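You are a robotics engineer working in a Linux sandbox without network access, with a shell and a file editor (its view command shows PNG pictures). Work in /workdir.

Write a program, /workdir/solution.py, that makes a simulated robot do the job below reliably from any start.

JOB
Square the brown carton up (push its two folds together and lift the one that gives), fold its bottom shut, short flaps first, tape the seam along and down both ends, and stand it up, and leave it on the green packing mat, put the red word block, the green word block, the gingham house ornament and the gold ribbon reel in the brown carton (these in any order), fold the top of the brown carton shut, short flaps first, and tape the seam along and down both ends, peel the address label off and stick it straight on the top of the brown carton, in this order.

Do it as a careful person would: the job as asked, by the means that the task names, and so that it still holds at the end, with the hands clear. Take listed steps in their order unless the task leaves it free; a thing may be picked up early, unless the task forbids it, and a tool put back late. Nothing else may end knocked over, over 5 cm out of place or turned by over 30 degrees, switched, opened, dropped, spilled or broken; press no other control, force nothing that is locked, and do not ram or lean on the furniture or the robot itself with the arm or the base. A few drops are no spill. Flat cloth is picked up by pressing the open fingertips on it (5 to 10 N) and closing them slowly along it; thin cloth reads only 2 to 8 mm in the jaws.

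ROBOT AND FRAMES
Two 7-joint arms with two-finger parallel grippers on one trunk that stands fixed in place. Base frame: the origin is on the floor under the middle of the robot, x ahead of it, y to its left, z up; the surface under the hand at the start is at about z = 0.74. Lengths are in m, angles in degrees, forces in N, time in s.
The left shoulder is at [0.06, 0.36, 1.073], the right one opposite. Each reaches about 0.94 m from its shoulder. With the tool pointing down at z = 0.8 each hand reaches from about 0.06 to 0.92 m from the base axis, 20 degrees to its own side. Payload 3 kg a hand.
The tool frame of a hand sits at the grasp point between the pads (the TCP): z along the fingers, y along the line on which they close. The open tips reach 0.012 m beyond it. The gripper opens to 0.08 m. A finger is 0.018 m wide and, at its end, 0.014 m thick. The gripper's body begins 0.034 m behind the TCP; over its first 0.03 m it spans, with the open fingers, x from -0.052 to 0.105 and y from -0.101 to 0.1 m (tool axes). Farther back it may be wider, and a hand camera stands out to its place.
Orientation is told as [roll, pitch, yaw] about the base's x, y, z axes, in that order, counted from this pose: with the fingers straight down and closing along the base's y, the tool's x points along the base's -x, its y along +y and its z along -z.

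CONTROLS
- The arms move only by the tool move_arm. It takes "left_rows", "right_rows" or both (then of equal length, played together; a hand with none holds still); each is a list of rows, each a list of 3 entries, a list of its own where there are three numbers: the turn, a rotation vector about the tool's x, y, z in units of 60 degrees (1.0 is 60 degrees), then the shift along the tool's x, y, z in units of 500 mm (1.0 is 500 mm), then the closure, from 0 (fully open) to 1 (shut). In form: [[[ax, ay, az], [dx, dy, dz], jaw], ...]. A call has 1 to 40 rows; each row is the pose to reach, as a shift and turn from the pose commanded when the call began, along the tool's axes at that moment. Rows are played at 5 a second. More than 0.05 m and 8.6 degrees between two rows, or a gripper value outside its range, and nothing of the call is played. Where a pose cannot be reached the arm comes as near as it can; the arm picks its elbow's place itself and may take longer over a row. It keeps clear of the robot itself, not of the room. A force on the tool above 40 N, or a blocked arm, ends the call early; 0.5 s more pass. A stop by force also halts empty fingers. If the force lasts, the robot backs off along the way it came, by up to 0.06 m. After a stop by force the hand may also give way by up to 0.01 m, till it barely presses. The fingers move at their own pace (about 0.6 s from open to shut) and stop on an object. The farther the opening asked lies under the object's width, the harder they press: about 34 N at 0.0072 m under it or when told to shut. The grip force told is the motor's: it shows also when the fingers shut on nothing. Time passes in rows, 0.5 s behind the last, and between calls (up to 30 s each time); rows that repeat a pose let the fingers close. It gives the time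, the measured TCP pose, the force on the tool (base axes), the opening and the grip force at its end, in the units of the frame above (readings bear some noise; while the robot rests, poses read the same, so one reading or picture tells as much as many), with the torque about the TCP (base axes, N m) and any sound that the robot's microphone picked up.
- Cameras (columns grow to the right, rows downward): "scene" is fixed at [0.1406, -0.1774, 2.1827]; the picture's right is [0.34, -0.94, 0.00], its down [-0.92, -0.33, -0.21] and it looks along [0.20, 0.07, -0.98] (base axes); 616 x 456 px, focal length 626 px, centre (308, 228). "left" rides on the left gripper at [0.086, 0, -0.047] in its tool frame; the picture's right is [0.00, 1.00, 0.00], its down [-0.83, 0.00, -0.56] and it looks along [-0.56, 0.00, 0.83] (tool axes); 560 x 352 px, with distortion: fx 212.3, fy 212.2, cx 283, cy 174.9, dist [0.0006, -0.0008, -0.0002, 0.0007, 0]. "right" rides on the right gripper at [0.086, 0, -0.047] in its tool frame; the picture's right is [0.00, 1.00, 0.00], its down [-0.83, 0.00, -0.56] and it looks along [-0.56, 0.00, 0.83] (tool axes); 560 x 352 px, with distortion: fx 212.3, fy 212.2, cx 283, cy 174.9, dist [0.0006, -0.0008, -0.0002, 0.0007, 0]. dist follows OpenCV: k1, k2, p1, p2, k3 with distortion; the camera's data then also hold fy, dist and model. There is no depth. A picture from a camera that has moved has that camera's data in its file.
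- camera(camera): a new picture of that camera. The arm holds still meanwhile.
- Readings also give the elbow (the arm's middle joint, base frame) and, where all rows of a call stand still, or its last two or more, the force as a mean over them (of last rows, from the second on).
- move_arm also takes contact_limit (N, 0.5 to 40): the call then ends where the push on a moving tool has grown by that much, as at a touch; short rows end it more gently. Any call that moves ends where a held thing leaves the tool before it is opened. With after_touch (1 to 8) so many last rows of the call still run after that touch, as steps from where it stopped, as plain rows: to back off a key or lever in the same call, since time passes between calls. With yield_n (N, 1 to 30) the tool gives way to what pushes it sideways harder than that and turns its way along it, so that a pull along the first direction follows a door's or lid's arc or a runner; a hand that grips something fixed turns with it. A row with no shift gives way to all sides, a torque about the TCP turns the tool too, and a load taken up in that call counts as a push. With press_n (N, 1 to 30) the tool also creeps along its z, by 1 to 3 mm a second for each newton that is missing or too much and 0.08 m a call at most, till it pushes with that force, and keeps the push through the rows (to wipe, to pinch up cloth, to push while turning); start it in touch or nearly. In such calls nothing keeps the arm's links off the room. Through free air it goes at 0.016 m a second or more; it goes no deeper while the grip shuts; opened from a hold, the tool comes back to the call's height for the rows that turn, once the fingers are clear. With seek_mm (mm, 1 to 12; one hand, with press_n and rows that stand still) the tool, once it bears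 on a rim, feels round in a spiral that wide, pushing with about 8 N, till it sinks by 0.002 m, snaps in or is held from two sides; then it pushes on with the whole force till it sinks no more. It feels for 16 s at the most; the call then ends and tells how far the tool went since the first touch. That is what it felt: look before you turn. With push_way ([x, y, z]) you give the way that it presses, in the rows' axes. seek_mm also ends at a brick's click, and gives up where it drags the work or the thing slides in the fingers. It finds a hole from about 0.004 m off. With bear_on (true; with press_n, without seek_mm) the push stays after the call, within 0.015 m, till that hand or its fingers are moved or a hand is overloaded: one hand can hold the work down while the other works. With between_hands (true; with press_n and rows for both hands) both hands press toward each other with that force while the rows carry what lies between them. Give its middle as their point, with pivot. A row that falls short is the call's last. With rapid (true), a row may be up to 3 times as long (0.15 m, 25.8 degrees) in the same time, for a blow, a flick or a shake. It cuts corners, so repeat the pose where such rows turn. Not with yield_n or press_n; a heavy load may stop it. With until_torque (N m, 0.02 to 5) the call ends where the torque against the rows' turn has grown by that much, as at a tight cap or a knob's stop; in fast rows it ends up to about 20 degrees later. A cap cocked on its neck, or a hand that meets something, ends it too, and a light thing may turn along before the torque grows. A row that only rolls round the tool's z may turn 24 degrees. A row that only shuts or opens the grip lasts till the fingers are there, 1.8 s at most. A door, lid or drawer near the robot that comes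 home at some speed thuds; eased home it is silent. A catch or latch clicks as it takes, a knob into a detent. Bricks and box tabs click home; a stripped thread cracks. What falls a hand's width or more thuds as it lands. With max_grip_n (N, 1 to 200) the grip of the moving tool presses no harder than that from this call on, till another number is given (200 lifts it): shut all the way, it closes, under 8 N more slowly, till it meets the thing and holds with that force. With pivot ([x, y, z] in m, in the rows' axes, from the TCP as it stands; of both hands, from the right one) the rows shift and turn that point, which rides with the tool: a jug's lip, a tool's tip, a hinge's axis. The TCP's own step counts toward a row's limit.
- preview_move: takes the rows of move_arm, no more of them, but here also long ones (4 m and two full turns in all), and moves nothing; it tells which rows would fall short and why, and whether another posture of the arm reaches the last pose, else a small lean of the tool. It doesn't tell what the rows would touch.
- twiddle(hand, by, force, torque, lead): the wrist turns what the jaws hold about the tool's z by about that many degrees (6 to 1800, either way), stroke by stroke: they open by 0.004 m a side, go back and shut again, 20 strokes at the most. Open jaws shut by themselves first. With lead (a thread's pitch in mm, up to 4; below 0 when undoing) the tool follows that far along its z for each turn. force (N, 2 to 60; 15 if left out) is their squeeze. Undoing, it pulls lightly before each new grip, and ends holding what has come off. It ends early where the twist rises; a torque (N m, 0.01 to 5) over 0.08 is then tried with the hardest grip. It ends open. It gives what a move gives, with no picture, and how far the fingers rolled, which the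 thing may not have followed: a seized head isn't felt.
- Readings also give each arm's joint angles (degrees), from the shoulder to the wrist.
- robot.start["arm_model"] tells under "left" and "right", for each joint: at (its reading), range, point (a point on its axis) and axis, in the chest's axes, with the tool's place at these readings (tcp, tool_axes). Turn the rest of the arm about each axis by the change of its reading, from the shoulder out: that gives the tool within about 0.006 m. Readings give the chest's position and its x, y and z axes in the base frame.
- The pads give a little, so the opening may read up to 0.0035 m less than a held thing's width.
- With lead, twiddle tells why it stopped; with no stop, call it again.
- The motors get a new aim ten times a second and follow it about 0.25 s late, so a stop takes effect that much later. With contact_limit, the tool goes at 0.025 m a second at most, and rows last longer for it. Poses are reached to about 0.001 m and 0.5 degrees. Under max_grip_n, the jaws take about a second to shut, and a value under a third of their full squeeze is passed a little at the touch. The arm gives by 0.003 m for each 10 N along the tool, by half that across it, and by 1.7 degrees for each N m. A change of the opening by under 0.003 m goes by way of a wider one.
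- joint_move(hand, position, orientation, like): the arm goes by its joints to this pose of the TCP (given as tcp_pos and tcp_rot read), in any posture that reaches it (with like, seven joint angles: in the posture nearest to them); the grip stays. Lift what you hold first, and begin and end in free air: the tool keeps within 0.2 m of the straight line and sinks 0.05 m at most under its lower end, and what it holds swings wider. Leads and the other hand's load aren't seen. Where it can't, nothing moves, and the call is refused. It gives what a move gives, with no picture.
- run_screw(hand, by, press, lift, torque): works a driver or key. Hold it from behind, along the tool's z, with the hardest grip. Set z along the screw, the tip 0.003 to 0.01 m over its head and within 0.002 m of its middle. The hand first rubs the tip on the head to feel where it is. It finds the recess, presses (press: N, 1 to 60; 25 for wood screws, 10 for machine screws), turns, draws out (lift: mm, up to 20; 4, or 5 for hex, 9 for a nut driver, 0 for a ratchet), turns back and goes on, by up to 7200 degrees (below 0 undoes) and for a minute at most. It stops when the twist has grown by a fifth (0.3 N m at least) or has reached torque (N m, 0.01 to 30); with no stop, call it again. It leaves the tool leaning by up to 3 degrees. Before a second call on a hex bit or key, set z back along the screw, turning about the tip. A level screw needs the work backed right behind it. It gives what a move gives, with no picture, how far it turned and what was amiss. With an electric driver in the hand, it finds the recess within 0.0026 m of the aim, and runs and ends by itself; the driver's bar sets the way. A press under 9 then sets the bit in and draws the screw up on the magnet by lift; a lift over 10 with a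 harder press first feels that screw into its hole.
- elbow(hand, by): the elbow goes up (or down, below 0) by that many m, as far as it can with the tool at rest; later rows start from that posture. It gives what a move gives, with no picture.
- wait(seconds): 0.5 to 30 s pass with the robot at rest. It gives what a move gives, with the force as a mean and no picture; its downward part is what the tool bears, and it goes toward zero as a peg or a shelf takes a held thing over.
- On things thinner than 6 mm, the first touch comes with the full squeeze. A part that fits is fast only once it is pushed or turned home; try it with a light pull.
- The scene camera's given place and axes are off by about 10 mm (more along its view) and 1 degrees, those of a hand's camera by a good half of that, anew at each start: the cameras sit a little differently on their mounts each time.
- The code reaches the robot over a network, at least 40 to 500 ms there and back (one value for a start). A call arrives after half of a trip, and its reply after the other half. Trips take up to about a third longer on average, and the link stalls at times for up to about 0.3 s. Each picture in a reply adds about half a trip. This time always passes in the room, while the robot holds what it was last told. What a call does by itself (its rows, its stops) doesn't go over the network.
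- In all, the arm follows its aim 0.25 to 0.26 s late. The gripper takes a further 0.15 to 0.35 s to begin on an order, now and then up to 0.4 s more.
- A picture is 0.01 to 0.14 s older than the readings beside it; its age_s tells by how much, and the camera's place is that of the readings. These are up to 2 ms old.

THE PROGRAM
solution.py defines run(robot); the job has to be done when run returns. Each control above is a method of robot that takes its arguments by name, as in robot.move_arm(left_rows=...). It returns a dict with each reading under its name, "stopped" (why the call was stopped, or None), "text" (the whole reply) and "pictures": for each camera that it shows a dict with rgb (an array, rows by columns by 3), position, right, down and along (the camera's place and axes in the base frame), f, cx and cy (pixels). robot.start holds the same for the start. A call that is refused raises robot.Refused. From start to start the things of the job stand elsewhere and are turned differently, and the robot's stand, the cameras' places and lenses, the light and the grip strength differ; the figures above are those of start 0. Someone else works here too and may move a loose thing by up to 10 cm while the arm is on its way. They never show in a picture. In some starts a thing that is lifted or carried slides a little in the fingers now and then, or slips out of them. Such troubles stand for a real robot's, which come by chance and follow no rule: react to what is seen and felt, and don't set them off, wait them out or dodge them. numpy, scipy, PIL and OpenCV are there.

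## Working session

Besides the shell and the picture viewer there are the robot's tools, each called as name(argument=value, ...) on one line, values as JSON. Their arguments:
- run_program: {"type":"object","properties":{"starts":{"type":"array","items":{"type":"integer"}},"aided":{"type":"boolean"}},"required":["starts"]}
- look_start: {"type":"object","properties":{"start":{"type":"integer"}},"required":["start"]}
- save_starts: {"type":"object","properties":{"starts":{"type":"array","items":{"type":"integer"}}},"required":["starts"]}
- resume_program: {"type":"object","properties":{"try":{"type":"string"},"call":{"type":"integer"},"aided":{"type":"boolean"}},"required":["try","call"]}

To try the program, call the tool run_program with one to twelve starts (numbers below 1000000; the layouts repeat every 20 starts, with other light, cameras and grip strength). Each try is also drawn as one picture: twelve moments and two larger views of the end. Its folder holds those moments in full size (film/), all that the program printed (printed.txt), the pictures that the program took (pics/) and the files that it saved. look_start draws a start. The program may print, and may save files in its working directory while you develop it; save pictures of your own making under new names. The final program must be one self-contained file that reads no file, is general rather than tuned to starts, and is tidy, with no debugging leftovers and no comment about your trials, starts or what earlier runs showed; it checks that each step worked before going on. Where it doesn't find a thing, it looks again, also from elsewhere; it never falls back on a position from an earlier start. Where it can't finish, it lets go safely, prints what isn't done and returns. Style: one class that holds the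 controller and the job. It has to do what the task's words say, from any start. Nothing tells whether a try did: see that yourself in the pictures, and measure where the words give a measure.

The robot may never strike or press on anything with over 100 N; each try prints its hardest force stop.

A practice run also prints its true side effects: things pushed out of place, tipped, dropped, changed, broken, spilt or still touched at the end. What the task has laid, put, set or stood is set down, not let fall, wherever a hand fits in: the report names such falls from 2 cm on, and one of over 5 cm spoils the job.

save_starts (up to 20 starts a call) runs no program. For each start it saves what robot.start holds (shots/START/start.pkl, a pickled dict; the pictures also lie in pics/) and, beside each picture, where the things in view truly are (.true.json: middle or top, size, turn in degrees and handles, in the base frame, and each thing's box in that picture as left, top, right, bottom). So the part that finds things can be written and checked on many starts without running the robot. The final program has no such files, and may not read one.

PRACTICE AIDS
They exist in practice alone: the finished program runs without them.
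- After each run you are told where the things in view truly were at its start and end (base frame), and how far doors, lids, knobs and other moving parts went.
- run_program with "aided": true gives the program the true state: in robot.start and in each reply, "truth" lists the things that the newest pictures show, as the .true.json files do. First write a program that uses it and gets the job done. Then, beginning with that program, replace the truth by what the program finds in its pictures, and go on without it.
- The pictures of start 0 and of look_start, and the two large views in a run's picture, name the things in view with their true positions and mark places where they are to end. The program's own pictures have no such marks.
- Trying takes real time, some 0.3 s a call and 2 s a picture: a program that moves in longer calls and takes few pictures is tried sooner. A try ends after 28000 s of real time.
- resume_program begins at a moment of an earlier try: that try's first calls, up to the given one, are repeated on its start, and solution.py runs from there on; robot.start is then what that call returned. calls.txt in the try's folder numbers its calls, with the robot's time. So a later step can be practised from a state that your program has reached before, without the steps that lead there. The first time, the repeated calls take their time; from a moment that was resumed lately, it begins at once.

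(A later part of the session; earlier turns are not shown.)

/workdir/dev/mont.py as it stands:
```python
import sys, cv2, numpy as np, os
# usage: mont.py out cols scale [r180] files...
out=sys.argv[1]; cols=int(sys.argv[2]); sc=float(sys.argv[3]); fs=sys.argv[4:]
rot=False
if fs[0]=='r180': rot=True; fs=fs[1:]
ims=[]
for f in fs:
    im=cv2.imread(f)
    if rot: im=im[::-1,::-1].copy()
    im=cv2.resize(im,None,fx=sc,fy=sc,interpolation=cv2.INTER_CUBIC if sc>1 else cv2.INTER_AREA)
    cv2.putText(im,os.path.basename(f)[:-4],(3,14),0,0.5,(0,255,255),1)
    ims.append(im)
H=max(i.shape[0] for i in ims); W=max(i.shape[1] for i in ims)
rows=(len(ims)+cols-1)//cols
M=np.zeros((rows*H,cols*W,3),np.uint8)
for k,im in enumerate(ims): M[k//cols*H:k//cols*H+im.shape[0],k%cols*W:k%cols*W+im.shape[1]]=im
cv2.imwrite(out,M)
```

run_program(starts=[325,339,314,307])

```text
start 325: the program ran to its end; ended at 564 s after 276 calls; force stops 0; side effects: order left top is still touched; order front bottom is still touched; order front top is still touched; picture: runs/086_start325/film.png
truly, at the start (base frame, m): brown carton middle [0.409, -0.03, 0.742], turned -56.0 degrees; green packing mat top [0.466, -0.135, 0.74], turned -90.0 degrees; red word block middle [0.505, 0.267, 0.758], turned 0.0 degrees; brown carton inside top [0.372, -0.055, 0.818], turned -56.0 degrees; green word block middle [0.331, 0.302, 0.758], turned 72.0 degrees; gingham house ornament middle [0.526, 0.181, 0.751], turned 36.0 degrees; gold ribbon reel middle [0.347, 0.184, 0.754], turned -24.0 degrees; address label middle [0.68, 0.125, 0.815], turned -60.0 degrees; carton leaflet middle [0.826, -0.181, 0.873], turned -93.0 degrees; brown carton right top flap middle [0.582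, -0.136, 0.744], turned to -0.0 degrees (shut 90.0, open 0.0); brown carton back top flap middle [0.566, -0.105, 0.751], turned to 0.0 degrees (shut 90.0, open 0.0); brown carton right wall middle [0.512, -0.184, 0.744], turned to 2.0 degrees (shut 90.0, open 0.0); brown carton back wall middle [0.492, -0.155, 0.751], turned to 178.0 degrees (shut 90.0, open 0.0); brown carton right bottom flap middle [0.441, -0.231, 0.744], turned to -0.0 degrees (shut 90.0, open 0.0); brown carton back bottom flap middle [0.419, -0.204, 0.751], turned to 0.0 degrees (shut 90.0, open 0.0); brown carton front top flap middle [0.483, 0.019, 0.742], turned to 0.0 degrees (shut 90.0, open 0.0)
truly, at the end (base frame, m): brown carton middle [0.226, -0.23, 0.865], turned -47.0 degrees; green packing mat top [0.466, -0.135, 0.74], turned -90.0 degrees; red word block middle [0.505, 0.267, 0.758], turned 0.0 degrees; brown carton inside top [0.28, -0.179, 0.913], turned -47.0 degrees; green word block middle [0.331, 0.302, 0.758], turned 72.0 degrees; gingham house ornament middle [0.526, 0.181, 0.751], turned 36.0 degrees; gold ribbon reel middle [0.347, 0.184, 0.754], turned -24.0 degrees; address label middle [0.68, 0.125, 0.815], turned -60.0 degrees; brown carton front bottom flap middle [0.233, -0.221, 0.951], turned to 23.9 degrees (shut 90.0, open 0.0); brown carton left bottom flap middle [0.231, -0.128, 0.912], turned to 92.5 degrees (shut 90.0, open 0.0); brown carton back bottom flap middle [0.317, -0.152, 0.946], turned to 50.6 degrees (shut 90.0, open 0.0); brown carton right bottom flap middle [0.333, -0.234, 0.918], turned to 89.3 degrees (shut 90.0, open 0.0); brown carton back wall middle [0.343, -0.131, 0.873], turned to 92.6 degrees (shut 90.0, open 0.0); brown carton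 left wall middle [0.209, -0.098, 0.866], turned to 87.4 degrees (shut 90.0, open 0.0); brown carton right wall middle [0.36, -0.263, 0.871], turned to 87.4 degrees (shut 90.0, open 0.0); brown carton front top flap middle [0.231, -0.228, 0.776], turned to 1.2 degrees (shut 90.0, open 0.0)
truly, parts that move: brown carton right top flap turns from 90 (shut) to 0 (open) degrees: -0 at the start, -0 to -0 on the way, -0 at the end; brown carton back top flap turns from 90 (shut) to 0 (open) degrees: 0 at the start, -0.4 to 2 on the way, 0.9 at the end; brown carton right wall turns from 90 (shut) to 0 (open) degrees: 2 at the start, 2 to 135 on the way, 87.4 at the end; brown carton back wall turns from 90 (shut) to 0 (open) degrees: 178 at the start, 45 to 178 on the way, 92.6 at the end; brown carton right bottom flap turns from 90 (shut) to 0 (open) degrees: -0 at the start, -0 to 151.1 on the way, 89.3 at the end; brown carton back bottom flap turns from 90 (shut) to 0 (open) degrees: 0 at the start, -85.8 to 88.5 on the way, 50.6 at the end; brown carton front top flap turns from 90 (shut) to 0 (open) degrees: 0 at the start, 0 to 9.7 on the way, 1.2 at the end; brown carton left top flap turns from 90 (shut) to 0 (open) degrees: 0 at the start, 0 to 0.3 on the way, 0.3 at the end
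Trying again, because the flaps spring back too far.
Trying again, because the flaps do not stay open.
Trying again, because the flaps do not stay open.
Trying again, because the flaps do not stay open.
Stopped, because a pose is out of reach. Not done: fold its bottom shut, tape its bottom, put the tape gun back, stand it up, open its top, put the red word block in, put the green word block in, put the gingham house ornament in, put the gold ribbon reel in, fold its top shut, tape its top, leave it on the mat, stick the label on, press the label down, put the tape gun back.

start 339: the program ran to its end; ended at 1544 s after 665 calls; force stops 0; side effects: none; picture: runs/086_start339/film.png
truly, at the start (base frame, m): brown carton middle [0.515, -0.099, 0.742], turned -90.0 degrees; green packing mat top [0.566, -0.185, 0.74], turned -90.0 degrees; red word block middle [0.718, 0.229, 0.758], turned -134.0 degrees; brown carton inside top [0.47, -0.099, 0.818], turned -90.0 degrees; green word block middle [0.471, 0.102, 0.758], turned -170.0 degrees; gingham house ornament middle [0.482, 0.202, 0.751], turned -34.0 degrees; gold ribbon reel middle [0.574, 0.1, 0.754], turned 13.0 degrees; address label middle [0.696, 0.066, 0.815], turned -85.0 degrees; label feeder middle [0.733, 0.069, 0.777], turned -85.0 degrees; brown carton back wall middle [0.516, -0.248, 0.751], turned to 178.0 degrees (shut 90.0, open 0.0); brown carton back top flap middle [0.605, -0.248, 0.751], turned to 0.0 degrees (shut 90.0, open 0.0); brown carton back bottom flap middle [0.427, -0.249, 0.751], turned to 0.0 degrees (shut 90.0, open 0.0); brown carton left wall middle [0.515, -0.063, 0.748], turned to 2.0 degrees (shut 90.0, open 0.0); brown carton left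 top flap middle [0.6, -0.063, 0.748], turned to 0.0 degrees (shut 90.0, open 0.0); brown carton left bottom flap middle [0.43, -0.064, 0.748], turned to 0.0 degrees (shut 90.0, open 0.0); brown carton front top flap middle [0.604, -0.098, 0.742], turned to 0.0 degrees (shut 90.0, open 0.0)
truly, at the end (base frame, m): brown carton middle [0.61, -0.16, 0.793], turned -90.0 degrees; address label middle [0.498, -0.166, 0.845], turned 180.0 degrees; red tape gun middle [0.573, -0.471, 0.769], turned -7.0 degrees; brown carton right top flap middle [0.533, -0.234, 0.838], turned to 91.5 degrees (shut 90.0, open 0.0); brown carton right wall middle [0.533, -0.272, 0.792], turned to 90.2 degrees (shut 90.0, open 0.0); brown carton left top flap middle [0.532, -0.086, 0.838], turned to 91.5 degrees (shut 90.0, open 0.0); brown carton left wall middle [0.532, -0.048, 0.792], turned to 90.2 degrees (shut 90.0, open 0.0); label feeder middle [0.733, 0.069, 0.777], turned -85.0 degrees
truly, parts that move: brown carton back wall turns from 90 (shut) to 0 (open) degrees: 178 at the start, 45 to 178 on the way, 89.8 at the end; brown carton back top flap turns from 90 (shut) to 0 (open) degrees: 0 at the start, -84.3 to 90.4 on the way, 90.2 at the end; brown carton back bottom flap turns from 90 (shut) to 0 (open) degrees: 0 at the start, -85.8 to 90.4 on the way, 89.9 at the end; brown carton left wall turns from 90 (shut) to 0 (open) degrees: 2 at the start, 2 to 135 on the way, 90.2 at the end; brown carton left top flap turns from 90 (shut) to 0 (open) degrees: 0 at the start, -86 to 153.9 on the way, 91.5 at the end; brown carton left bottom flap turns from 90 (shut) to 0 (open) degrees: 0 at the start, 0 to 154.5 on the way, 89.7 at the end; brown carton front top flap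 turns from 90 (shut) to 0 (open) degrees: 0 at the start, -86 to 90.4 on the way, 90.3 at the end; brown carton front bottom flap turns from 90 (shut) to 0 (open) degrees: 0 at the start, -85.9 to 90.4 on the way, 89.9 at the end
The job is done.

start 314: the program ran to its end; ended at 1483 s after 711 calls; force stops 0; side effects: none; picture: runs/086_start314/film.png
truly, at the start (base frame, m): brown carton middle [0.462, -0.059, 0.742], turned -101.0 degrees; green packing mat top [0.466, -0.135, 0.74], turned -90.0 degrees; red word block middle [0.316, 0.148, 0.758], turned -96.0 degrees; brown carton inside top [0.418, -0.051, 0.818], turned -101.0 degrees; green word block middle [0.548, 0.292, 0.758], turned -4.0 degrees; gingham house ornament middle [0.421, 0.135, 0.751], turned 53.0 degrees; gold ribbon reel middle [0.346, 0.261, 0.754], turned -70.0 degrees; address label middle [0.584, 0.165, 0.815], turned -90.0 degrees; label feeder middle [0.622, 0.165, 0.777], turned -90.0 degrees; brown carton back top flap middle [0.52, -0.224, 0.751], turned to 0.0 degrees (shut 90.0, open 0.0); brown carton back wall middle [0.433, -0.207, 0.751], turned to 178.0 degrees (shut 90.0, open 0.0); brown carton front top flap middle [0.549, -0.076, 0.742], turned to 0.0 degrees (shut 90.0, open 0.0); brown carton left top flap middle [0.552, -0.041, 0.748], turned to 0.0 degrees (shut 90.0, open 0.0); brown carton left wall middle [0.469, -0.025, 0.748], turned to 2.0 degrees (shut 90.0, open 0.0); brown carton back bottom flap middle [0.346, -0.189, 0.751], turned to 0.0 degrees (shut 90.0, open 0.0); carton leaflet middle [0.835, -0.175, 0.873], turned -90.0 degrees
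truly, at the end (base frame, m): brown carton middle [0.578, -0.159, 0.792], turned -91.0 degrees; address label middle [0.464, -0.164, 0.845], turned 180.0 degrees; red tape gun middle [0.486, -0.435, 0.769], turned 6.0 degrees; brown carton right top flap middle [0.499, -0.233, 0.839], turned to 90.4 degrees (shut 90.0, open 0.0); brown carton right wall middle [0.499, -0.271, 0.792], turned to 88.6 degrees (shut 90.0, open 0.0); label feeder middle [0.622, 0.165, 0.777], turned -90.0 degrees; brown carton back top flap middle [0.462, -0.16, 0.843], turned to 90.2 degrees (shut 90.0, open 0.0); brown carton front top flap middle [0.54, -0.158, 0.843], turned to 90.2 degrees (shut 90.0, open 0.0); brown carton back wall middle [0.424, -0.16, 0.792], turned to 91.4 degrees (shut 90.0, open 0.0); brown carton left wall middle [0.503, -0.048, 0.792], turned to 88.6 degrees (shut 90.0, open 0.0); brown carton left top flap middle [0.503, -0.086, 0.839], turned to 90.8 degrees (shut 90.0, open 0.0)
truly, parts that move: brown carton back top flap turns from 90 (shut) to 0 (open) degrees: 0 at the start, -85 to 90.4 on the way, 90.2 at the end; brown carton back wall turns from 90 (shut) to 0 (open) degrees: 178 at the start, 45 to 178 on the way, 91.4 at the end; brown carton front top flap turns from 90 (shut) to 0 (open) degrees: 0 at the start, -85.5 to 90.4 on the way, 90.2 at the end; brown carton left top flap turns from 90 (shut) to 0 (open) degrees: 0 at the start, -86.2 to 153.4 on the way, 90.8 at the end; brown carton left wall turns from 90 (shut) to 0 (open) degrees: 2 at the start, 2 to 135 on the way, 88.6 at the end; brown carton back bottom flap turns from 90 (shut) to 0 (open) degrees: 0 at the start, -86.7 to 90.4 on the way, 90 at the end; brown carton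 front bottom flap turns from 90 (shut) to 0 (open) degrees: 0 at the start, -83.5 to 90.4 on the way, 90 at the end; brown carton left bottom flap turns from 90 (shut) to 0 (open) degrees: 0 at the start, 0 to 151.8 on the way, 89.7 at the end
The job is done.

start 307: the program ran to its end; ended at 1368 s after 653 calls; force stops 0; side effects: none; picture: runs/086_start307/film.png
truly, at the start (base frame, m): brown carton middle [0.38, -0.091, 0.742], turned -86.0 degrees; green packing mat top [0.466, -0.085, 0.74], turned -90.0 degrees; red word block middle [0.36, 0.166, 0.758], turned 104.0 degrees; brown carton inside top [0.335, -0.095, 0.818], turned -86.0 degrees; green word block middle [0.338, 0.36, 0.758], turned 61.0 degrees; gingham house ornament middle [0.483, 0.134, 0.751], turned 5.0 degrees; gold ribbon reel middle [0.427, 0.279, 0.754], turned 76.0 degrees; address label middle [0.578, 0.225, 0.815], turned -94.0 degrees; label feeder middle [0.616, 0.222, 0.777], turned -94.0 degrees; carton leaflet middle [0.822, -0.059, 0.873], turned -92.0 degrees; brown carton front top flap middle [0.468, -0.085, 0.742], turned to 0.0 degrees (shut 90.0, open 0.0); brown carton back top flap middle [0.48, -0.234, 0.751], turned to 0.0 degrees (shut 90.0, open 0.0); brown carton left top flap middle [0.462, -0.05, 0.748], turned to 0.0 degrees (shut 90.0, open 0.0); brown carton back wall middle [0.391, -0.241, 0.751], turned to 178.0 degrees (shut 90.0, open 0.0); brown carton left wall middle [0.377, -0.056, 0.748], turned to 2.0 degrees (shut 90.0, open 0.0); red tape gun middle [0.479, -0.424, 0.769], turned -2.0 degrees
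truly, at the end (base frame, m): brown carton middle [0.584, -0.193, 0.792], turned -144.0 degrees; green packing mat top [0.466, -0.085, 0.74], turned -90.0 degrees; green word block middle [0.56, -0.115, 0.764], turned 143.0 degrees; gingham house ornament middle [0.543, -0.136, 0.793], turned -144.0 degrees; gold ribbon reel middle [0.542, -0.134, 0.818], turned -99.0 degrees; address label middle [0.578, 0.225, 0.815], turned -94.0 degrees; brown carton front top flap middle [0.567, -0.169, 0.868], turned to 49.8 degrees (shut 90.0, open 0.0); brown carton back top flap middle [0.513, -0.091, 0.868], turned to 49.8 degrees (shut 90.0, open 0.0); brown carton right top flap middle [0.48, -0.174, 0.838], turned to 92.3 degrees (shut 90.0, open 0.0); brown carton right wall middle [0.449, -0.196, 0.792], turned to 90.4 degrees (shut 90.0, open 0.0); brown carton left top flap middle [0.6, -0.087, 0.838], turned to 91.0 degrees (shut 90.0, open 0.0); brown carton back wall middle [0.496, -0.068, 0.792], turned to 89.6 degrees (shut 90.0, open 0.0); brown carton front bottom flap middle [0.562, -0.162, 0.742], turned to 90.1 degrees (shut 90.0, open 0.0); brown carton left wall middle [0.631, -0.065, 0.792], turned to 90.4 degrees (shut 90.0, open 0.0); brown carton left bottom flap middle [0.6, -0.087, 0.745], turned to 89.8 degrees (shut 90.0, open 0.0); carton leaflet middle [0.822, -0.059, 0.873], turned -92.0 degrees
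truly, parts that move: brown carton front top flap turns from 90 (shut) to 0 (open) degrees: 0 at the start, -85.1 to 87.1 on the way, 49.8 at the end; brown carton back top flap turns from 90 (shut) to 0 (open) degrees: 0 at the start, -84.7 to 87.1 on the way, 49.8 at the end; brown carton left top flap turns from 90 (shut) to 0 (open) degrees: 0 at the start, -86.5 to 153.4 on the way, 91 at the end; brown carton back wall turns from 90 (shut) to 0 (open) degrees: 178 at the start, 45 to 178 on the way, 89.6 at the end; brown carton left wall turns from 90 (shut) to 0 (open) degrees: 2 at the start, 2 to 135 on the way, 90.4 at the end; brown carton back bottom flap turns from 90 (shut) to 0 (open) degrees: 0 at the start, -84.9 to 90.5 on the way, 90 at the end; brown carton left bottom flap turns from 90 (shut) to 0 (open) degrees: 0 at the start, 0 to 156 on the way, 89.8 at the end; brown carton front bottom flap turns from 90 (shut) to 0 (open) degrees: 0 at the start, -85.7 to 90.5 on the way, 90.1 at the end
The tape gun is not back yet, because a move was stopped: stopped in row 2 (right hand): the held thing left the tool; the commanded pose is now the measured one.
Trying again, because a move was stopped: stopped (right hand): the held thing left the tool; the commanded pose is now the measured one.
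Trying again, because the tape gun is not seen.
Trying again, because the tape gun is not seen.
Trying again, because the tape gun is not seen.
Stopped, because the tape gun is not seen. Not done: tape its top, leave it on the mat, stick the label on, press the label down, put the tape gun back.
```

```bash
cd /workdir; ls runs/086_start325 runs/086_start325/pics | head -80; cut -c1-220 runs/086_start325/calls.txt | sed -n 150,280p
```

```text
runs/086_start325:
calls.txt
film
film.png
pics
printed.txt
solution.py

runs/086_start325/pics:
000_left.json
000_left.png
000_right.json
000_right.png
000_scene.json
000_scene.png
003_left.json
003_left.png
004_right.json
004_right.png
007_left.json
007_left.png
008_right.json
008_right.png
010_left.json
010_left.png
011_right.json
011_right.png
014_left.json
014_left.png
015_right.json
015_right.png
020_left.json
020_left.png
022_right.json
022_right.png
034_left.json
034_left.png
036_right.json
036_right.png
104_left.json
104_left.png
107_right.json
107_right.png
123_left.json
123_left.png
125_right.json
125_right.png
142_left.json
142_left.png
144_right.json
144_right.png
156_left.json
156_left.png
158_right.json
158_right.png
170_left.json
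170_left.png
172_right.json
172_right.png
188_left.json
188_left.png
190_right.json
190_right.png
203_left.json
203_left.png
205_right.json
205_right.png
210_left.json
210_left.png
212_right.json
212_right.png
214_left.json
214_left.png
217_right.json
217_right.png
232_left.json
232_left.png
234_right.json
234_right.png
245_left.json
150 316.1 s move_arm
151 316.9 s move_arm
152 318.4 s move_arm
153 319.6 s move_arm
154 321.2 s move_arm
155 322.8 s move_arm
156 326.5 s joint_move
157 326.5 s camera
158 328.2 s joint_move
159 328.2 s camera
160 333.3 s joint_move
161 334.8 s joint_move
162 336.1 s move_arm
163 338.7 s move_arm
164 344.5 s move_arm
165 346.0 s move_arm
166 351.6 s wait
167 353.5 s move_arm
168 355.2 s move_arm
169 356.7 s joint_move
170 356.8 s camera
171 360.1 s joint_move
172 360.1 s camera
173 363.6 s move_arm
174 365.0 s move_arm
175 366.1 s move_arm
176 368.0 s joint_move
177 368.0 s camera
178 369.0 s joint_move
179 369.1 s camera
180 372.3 s joint_move
181 372.4 s camera
182 374.3 s joint_move
183 374.4 s camera
184 384.1 s joint_move
185 386.8 s joint_move
186 388.1 s move_arm
187 393.1 s move_arm
188 395.0 s move_arm
189 395.8 s move_arm
190 398.9 s move_arm
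191 399.6 s move_arm
192 401.2 s move_arm
193 402.4 s move_arm
194 403.9 s move_arm
195 405.6 s move_arm
196 408.2 s joint_move
197 408.3 s camera
198 410.9 s joint_move
199 410.9 s camera
200 414.9 s joint_move
201 416.8 s joint_move
202 418.2 s move_arm
203 420.7 s move_arm
204 425.9 s move_arm
205 429.5 s wait
206 431.2 s move_arm
207 432.4 s move_arm
208 434.1 s joint_move
209 434.1 s camera
210 436.2 s joint_move
211 436.3 s camera
212 440.1 s move_arm
213 441.4 s move_arm
214 442.6 s move_arm
215 443.8 s joint_move
216 443.9 s camera
217 445.2 s joint_move
218 445.3 s camera
219 447.8 s joint_move
220 447.8 s camera
221 449.7 s joint_move
222 449.8 s camera
223 460.0 s joint_move
224 462.5 s joint_move
225 463.9 s move_arm
226 466.5 s move_arm
227 471.6 s move_arm
228 475.2 s wait
229 477.0 s move_arm
230 478.1 s move_arm
231 479.9 s joint_move
232 480.0 s camera
233 482.4 s joint_move
234 482.5 s camera
235 486.5 s move_arm
236 487.8 s move_arm
237 489.0 s move_arm
238 490.1 s joint_move
239 490.2 s camera
240 491.5 s joint_move
241 491.6 s camera
242 493.0 s joint_move
243 493.1 s camera
244 495.1 s joint_move
245 495.2 s camera
246 505.6 s joint_move
247 508.4 s joint_move
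248 509.7 s move_arm
249 512.5 s move_arm
250 517.6 s move_arm
251 521.2 s wait
252 523.0 s move_arm
253 524.1 s move_arm
254 526.1 s joint_move
255 526.1 s camera
256 528.6 s joint_move
257 528.6 s camera
258 532.6 s move_arm
259 534.0 s move_arm
260 535.2 s move_arm
261 536.2 s joint_move
262 536.3 s camera
263 537.6 s joint_move
264 537.7 s camera
265 539.3 s joint_move
266 539.4 s camera
267 541.1 s joint_move
268 541.2 s camera
269 550.8 s joint_move
270 553.7 s joint_move
271 556.4 s move_arm
272 559.0 s move_arm
273 561.3 s move_arm
274 562.1 s move_arm
275 563.5 s move_arm
276 564.2 s move_arm
```

View /workdir/runs/086_start325/film.png

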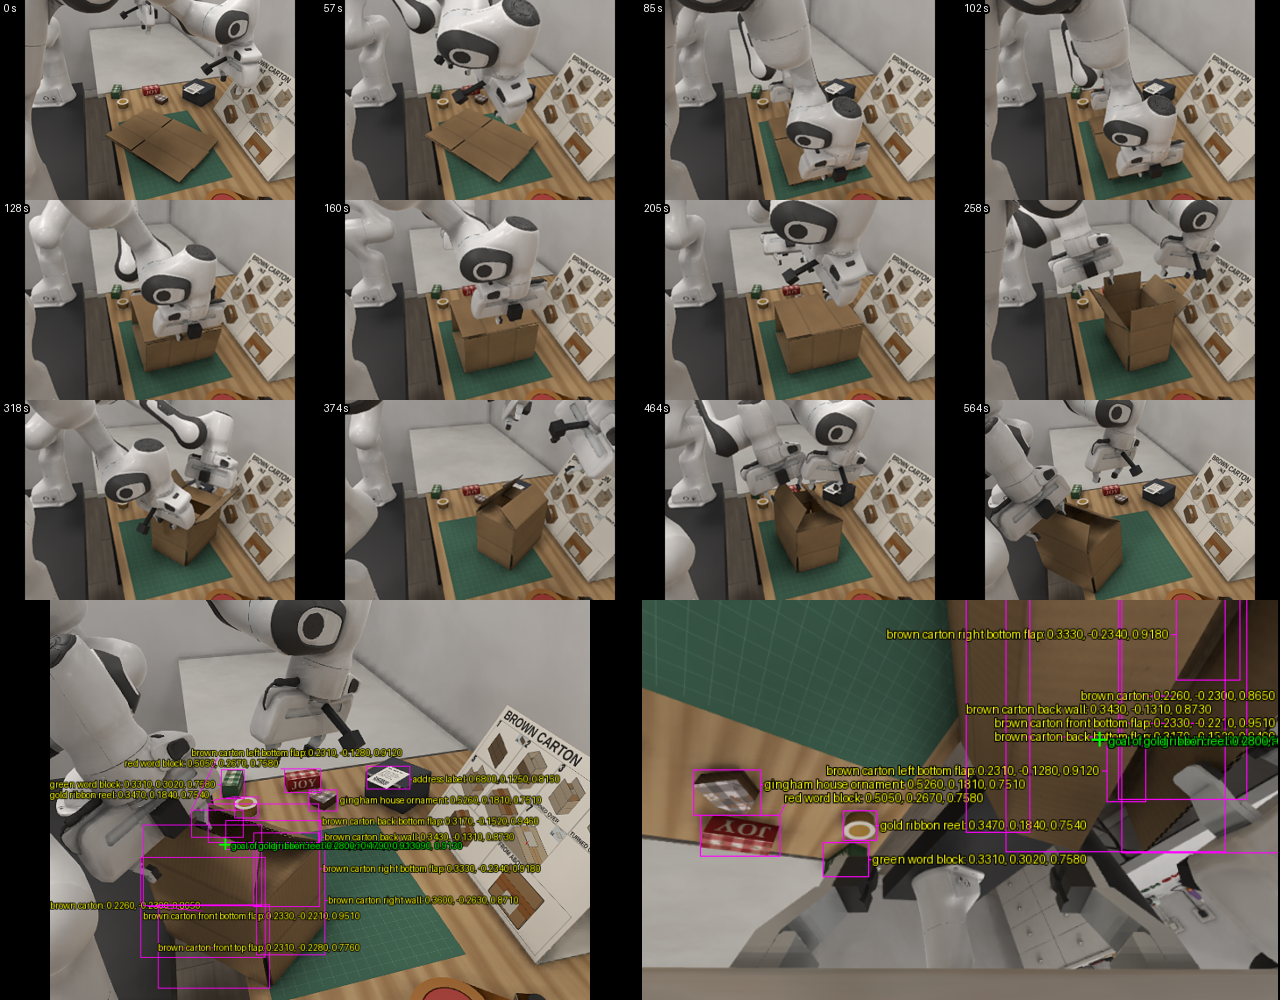

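View /workdir/runs/086_start307/film.png

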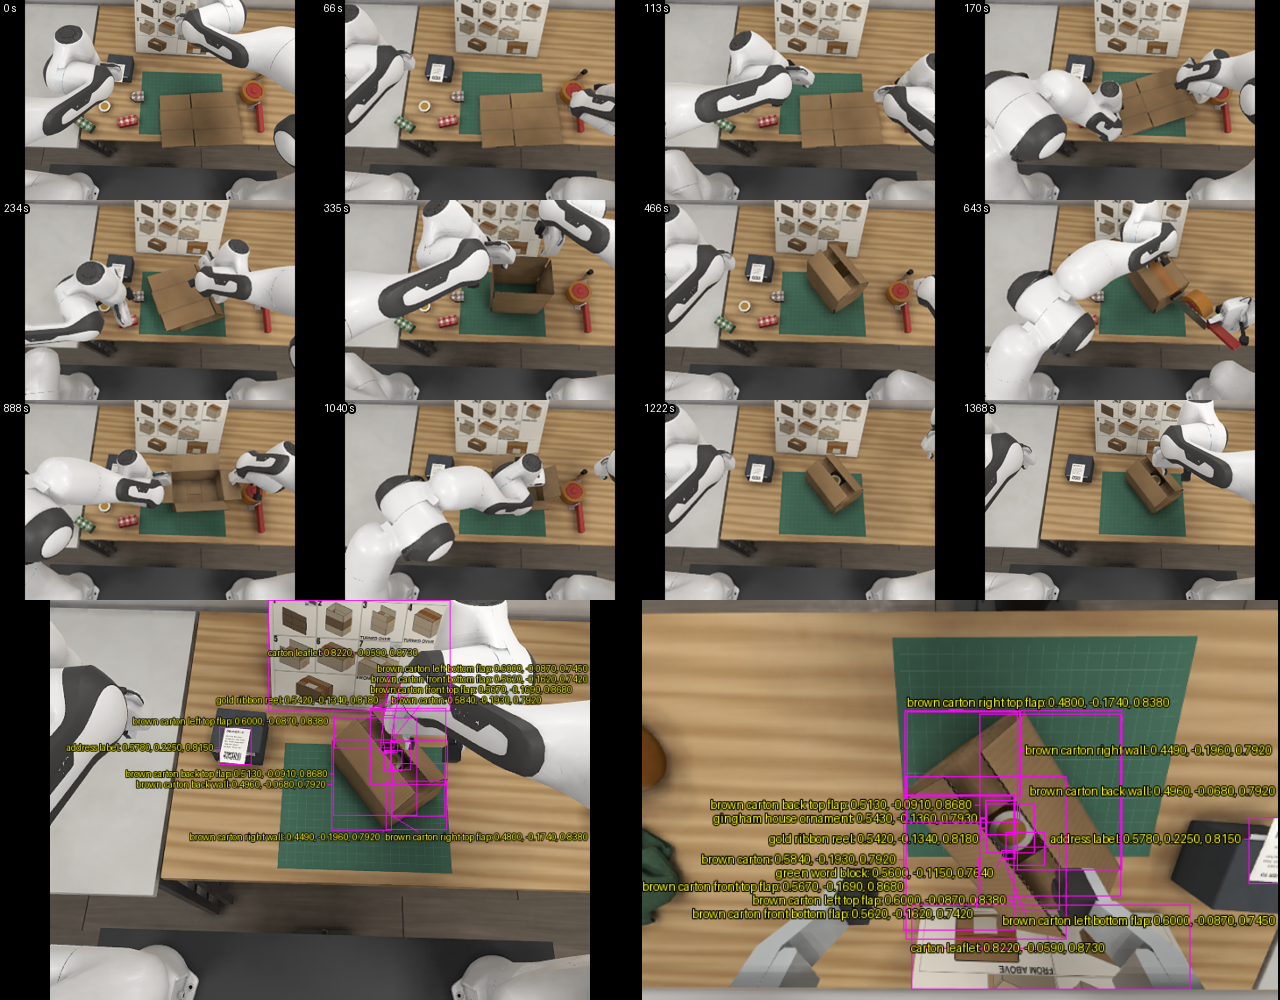

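```bash
cd /workdir; ls runs/086_start325/pics/*.png | sed -n 20,50p | xargs -n1 basename | tr '\n' ' '; echo; ls runs/086_start307/pics/*.png | tail -40 | xargs -n1 basename | tr '\n' ' '; sed -n 245,300p src/p2.py; cut -c1-100 runs/086_start307/calls.txt | sed -n 560,655p | tr '\n' ';'; cat runs/086_start307/printed.txt | head -20
```

```text
142_left.png 144_right.png 156_left.png 158_right.png 170_left.png 172_right.png 188_left.png 190_right.png 203_left.png 205_right.png 210_left.png 212_right.png 214_left.png 217_right.png 232_left.png 234_right.png 245_left.png 247_right.png 253_left.png 255_right.png 257_left.png 259_right.png 270_left.png 272_right.png 278_left.png 280_right.png 282_left.png 284_right.png 295_left.png 297_right.png 302_left.png 
612_left.png 614_right.png 616_left.png 618_right.png 621_right.png 623_right.png 625_right.png 627_right.png 630_right.png 632_right.png 637_left.png 639_right.png 641_left.png 643_right.png 646_right.png 648_right.png 650_right.png 652_right.png 654_right.png 656_right.png 661_left.png 663_right.png 665_left.png 667_right.png 671_right.png 673_right.png 675_right.png 677_right.png 679_right.png 681_right.png 686_left.png 688_right.png 690_left.png 692_right.png 695_right.png 697_right.png 699_right.png 701_right.png 703_right.png 705_right.png                 return
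        raise Trouble('the %s is not seen' % name)

    def follow(self, name, hand, pose):
        """Looks once more from where the hand is, and moves a pose along with the thing."""
        place, yaw = self.things[name]
        if self.match(name, [self.picture(hand)], place, 0.12):
            twist = 0 if 'reel' in name else wrap(self.things[name][1] - yaw, 180)
            if np.linalg.norm(self.things[name][0] - place) < 0.012 and abs(twist) < 8:
                T = turn(Z, twist)
                return (self.things[name][0] + T @ (pose[0] - place), T @ pose[1], *pose[2:])
        raise Trouble('the %s is not where it was' % name)

    def look_at(self, target, attempt=0):
        """Views of a place from the free hands; each further attempt is from elsewhere."""
        back, aside, up = ((0.12, 0.17, 0.25), (0.02, 0.2, 0.3), (0.16, 0.14, 0.32))[attempt]
        return [self.look(hand, target + vec(-back, -SIDE[hand] * aside, up), target)
                for hand in HANDS if self.jaw[hand] < 1]

    def find_flat(self):
        for attempt in range(3):
            views = self.look_at(level(self.mat, TABLE + 0.08), attempt)
            middle, yaw, score = self.fit(views, self.flat_model, self.mat, 0, 0.2, 180, 0.2, 0.01)
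            if score > 0.75:
                return middle, yaw
        raise Trouble('the flat carton is not seen')

    def fit_carton(self, views, reach, swing, spans):
        """The carton's place, yaw and flap angles that match the views best, and their score."""
        flaps = dict(self.flaps)
        place, yaw, score = self.fit(views, self.carton_model(flaps), level(self.centre), bearing(self.u),
                                     reach, swing, 0.13)
        for step in (0.004, 0.002):
            for flap, expected in self.flaps.items():
                angles = expected + np.arange(-spans[flap[0]], spans[flap[0]] + 1, step * 750)
                angles = angles[(angles > -70) & (angles < 100)]
                scores = [self.rate(views, self.carton_model({**flaps, flap: a}), place, yaw, step)[0] for a in angles]
                flaps[flap] = angles[np.argmax(scores - 0.0003 * abs(angles - expected))]
            place, yaw, score = self.fit(views, self.carton_model(flaps), place, yaw, 2 * step, 400 * step, 0.13, step)
        return score, place, yaw, flaps

    def find_carton(self, long=0, short=0, views=()):
        """Finds the carton, with its long and short flaps within these angles of where they should be."""
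        for attempt in range(len(views) > 0, 3):
            views = [*views, *self.look_at(self.centre + 0.05 * Z, attempt)]
            score, place, yaw, flaps = max((self.fit_carton(views, reach, swing, {LONG: long, SHORT: short})
                                            for reach, swing in ((0.012, 5), (0.12, 25))), key=lambda fit: fit[0])
            if score > 0.3:
                self.centre, self.u, self.flaps = level(place, self.centre[2]), heading(yaw), flaps
                return views
        raise Trouble('the carton is not seen as it should be')
560 1194.5 s joint_move;561 1194.6 s camera;562 1197.2 s joint_move;563 1197.4 s camera;564 1199.8 s joint_move;565 1200.0 s camera;566 1207.6 s joint_move;567 1209.3 s joint_move;568 1209.5 s camera;569 1212.0 s joint_move;570 1212.2 s camera;571 1215.8 s joint_move;572 1216.0 s camera;573 1218.9 s joint_move;574 1219.1 s camera;575 1222.4 s joint_move;576 1222.6 s camera;577 1226.1 s joint_move;578 1226.3 s camera;579 1228.8 s move_arm;580 1231.1 s move_arm;581 1232.4 s move_arm;582 1234.8 s joint_move;583 1235.0 s camera;584 1237.0 s joint_move;585 1237.2 s camera;586 1239.8 s joint_move;587 1240.0 s camera;588 1242.4 s joint_move;589 1242.6 s camera;590 1250.2 s joint_move;591 1252.0 s joint_move;592 1252.2 s camera;593 1254.5 s joint_move;594 1254.7 s camera;595 1258.4 s joint_move;596 1258.5 s camera;597 1262.3 s joint_move;598 1262.5 s camera;599 1265.6 s joint_move;600 1265.8 s camera;601 1268.8 s joint_move;602 1269.0 s camera;603 1271.6 s move_arm;604 1273.1 s move_arm;605 1274.4 s move_arm;606 1276.8 s joint_move;607 1277.1 s camera;608 1279.1 s joint_move;609 1279.2 s camera;610 1281.8 s joint_move;611 1282.0 s camera;612 1284.5 s joint_move;613 1284.7 s camera;614 1293.8 s joint_move;615 1295.6 s joint_move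;616 1296.0 s camera;617 1298.5 s joint_move;618 1298.7 s camera;619 1302.6 s joint_move;620 1302.8 s camera;621 1306.7 s joint_move;622 1306.9 s camera;623 1310.2 s joint_move;624 1310.4 s camera;625 1314.2 s joint_move;626 1314.4 s camera;627 1317.2 s move_arm;628 1319.4 s move_arm;629 1320.7 s move_arm;630 1323.1 s joint_move;631 1323.3 s camera;632 1325.3 s joint_move;633 1325.5 s camera;634 1328.0 s joint_move;635 1328.2 s camera;636 1330.7 s joint_move;637 1330.9 s camera;638 1340.0 s joint_move;639 1341.8 s joint_move;640 1342.0 s camera;641 1344.8 s joint_move;642 1345.0 s camera;643 1349.0 s joint_move;644 1349.2 s camera;645 1353.2 s joint_move;646 1353.5 s camera;647 1357.6 s joint_move;648 1357.8 s camera;649 1361.6 s joint_move;650 1361.8 s camera;651 1364.6 s move_arm;652 1366.8 s move_arm;653 1368.1 s move_arm;The tape gun is not back yet, because a move was stopped: stopped in row 2 (right hand): the held thing left the tool; the commanded pose is now the measured one.
Trying again, because a move was stopped: stopped (right hand): the held thing left the tool; the commanded pose is now the measured one.
Trying again, because the tape gun is not seen.
Trying again, because the tape gun is not seen.
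Trying again, because the tape gun is not seen.
Stopped, because the tape gun is not seen. Not done: tape its top, leave it on the mat, stick the label on, press the label down, put the tape gun back.
```

```bash
cd /workdir; python3 dev/mont.py /tmp/m1.png 2 1.3 runs/086_start325/pics/{170_left,172_right,188_left,190_right,203_left,205_right}.png; python3 dev/mont.py /tmp/m2.png 3 0.9 runs/086_start307/pics/{621,623,625,627,630,632}_right.png runs/086_start307/pics/{612_left,614_right,618_right}.png; ls runs/086_start307/pics/*.png | xargs -n1 basename | tr '\n' ' ' | cut -c1-2400; grep -v "move_arm\|camera\|joint_move" runs/086_start307/calls.txt | head
```

```text
000_left.png 000_right.png 000_scene.png 003_left.png 004_right.png 007_left.png 008_right.png 010_left.png 011_right.png 014_left.png 015_right.png 021_left.png 023_right.png 027_right.png 031_right.png 052_left.png 054_right.png 066_left.png 068_right.png 079_left.png 081_right.png 144_left.png 146_right.png 162_left.png 164_right.png 180_left.png 182_right.png 194_left.png 196_right.png 207_left.png 209_right.png 225_left.png 227_right.png 239_left.png 241_right.png 244_right.png 248_right.png 362_left.png 364_right.png 366_right.png 369_right.png 372_right.png 402_left.png 404_right.png 419_left.png 421_right.png 436_left.png 438_right.png 448_left.png 450_right.png 461_left.png 463_right.png 466_left.png 469_left.png 482_left.png 484_right.png 488_left.png 491_left.png 504_left.png 506_right.png 509_left.png 513_left.png 526_left.png 528_right.png 531_left.png 534_left.png 548_left.png 550_right.png 560_left.png 562_right.png 577_left.png 579_right.png 590_left.png 592_right.png 596_right.png 599_right.png 612_left.png 614_right.png 616_left.png 618_right.png 621_right.png 623_right.png 625_right.png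 627_right.png 630_right.png 632_right.png 637_left.png 639_right.png 641_left.png 643_right.png 646_right.png 648_right.png 650_right.png 652_right.png 654_right.png 656_right.png 661_left.png 663_right.png 665_left.png 667_right.png 671_right.png 673_right.png 675_right.png 677_right.png 679_right.png 681_right.png 686_left.png 688_right.png 690_left.png 692_right.png 695_right.png 697_right.png 699_right.png 701_right.png 703_right.png 705_right.png 
159 347.6 s wait
171 378.4 s wait
200 447.6 s wait
397 867.3 s wait
409 892.0 s wait
505 1076.0 s wait
534 1145.2 s wait
```

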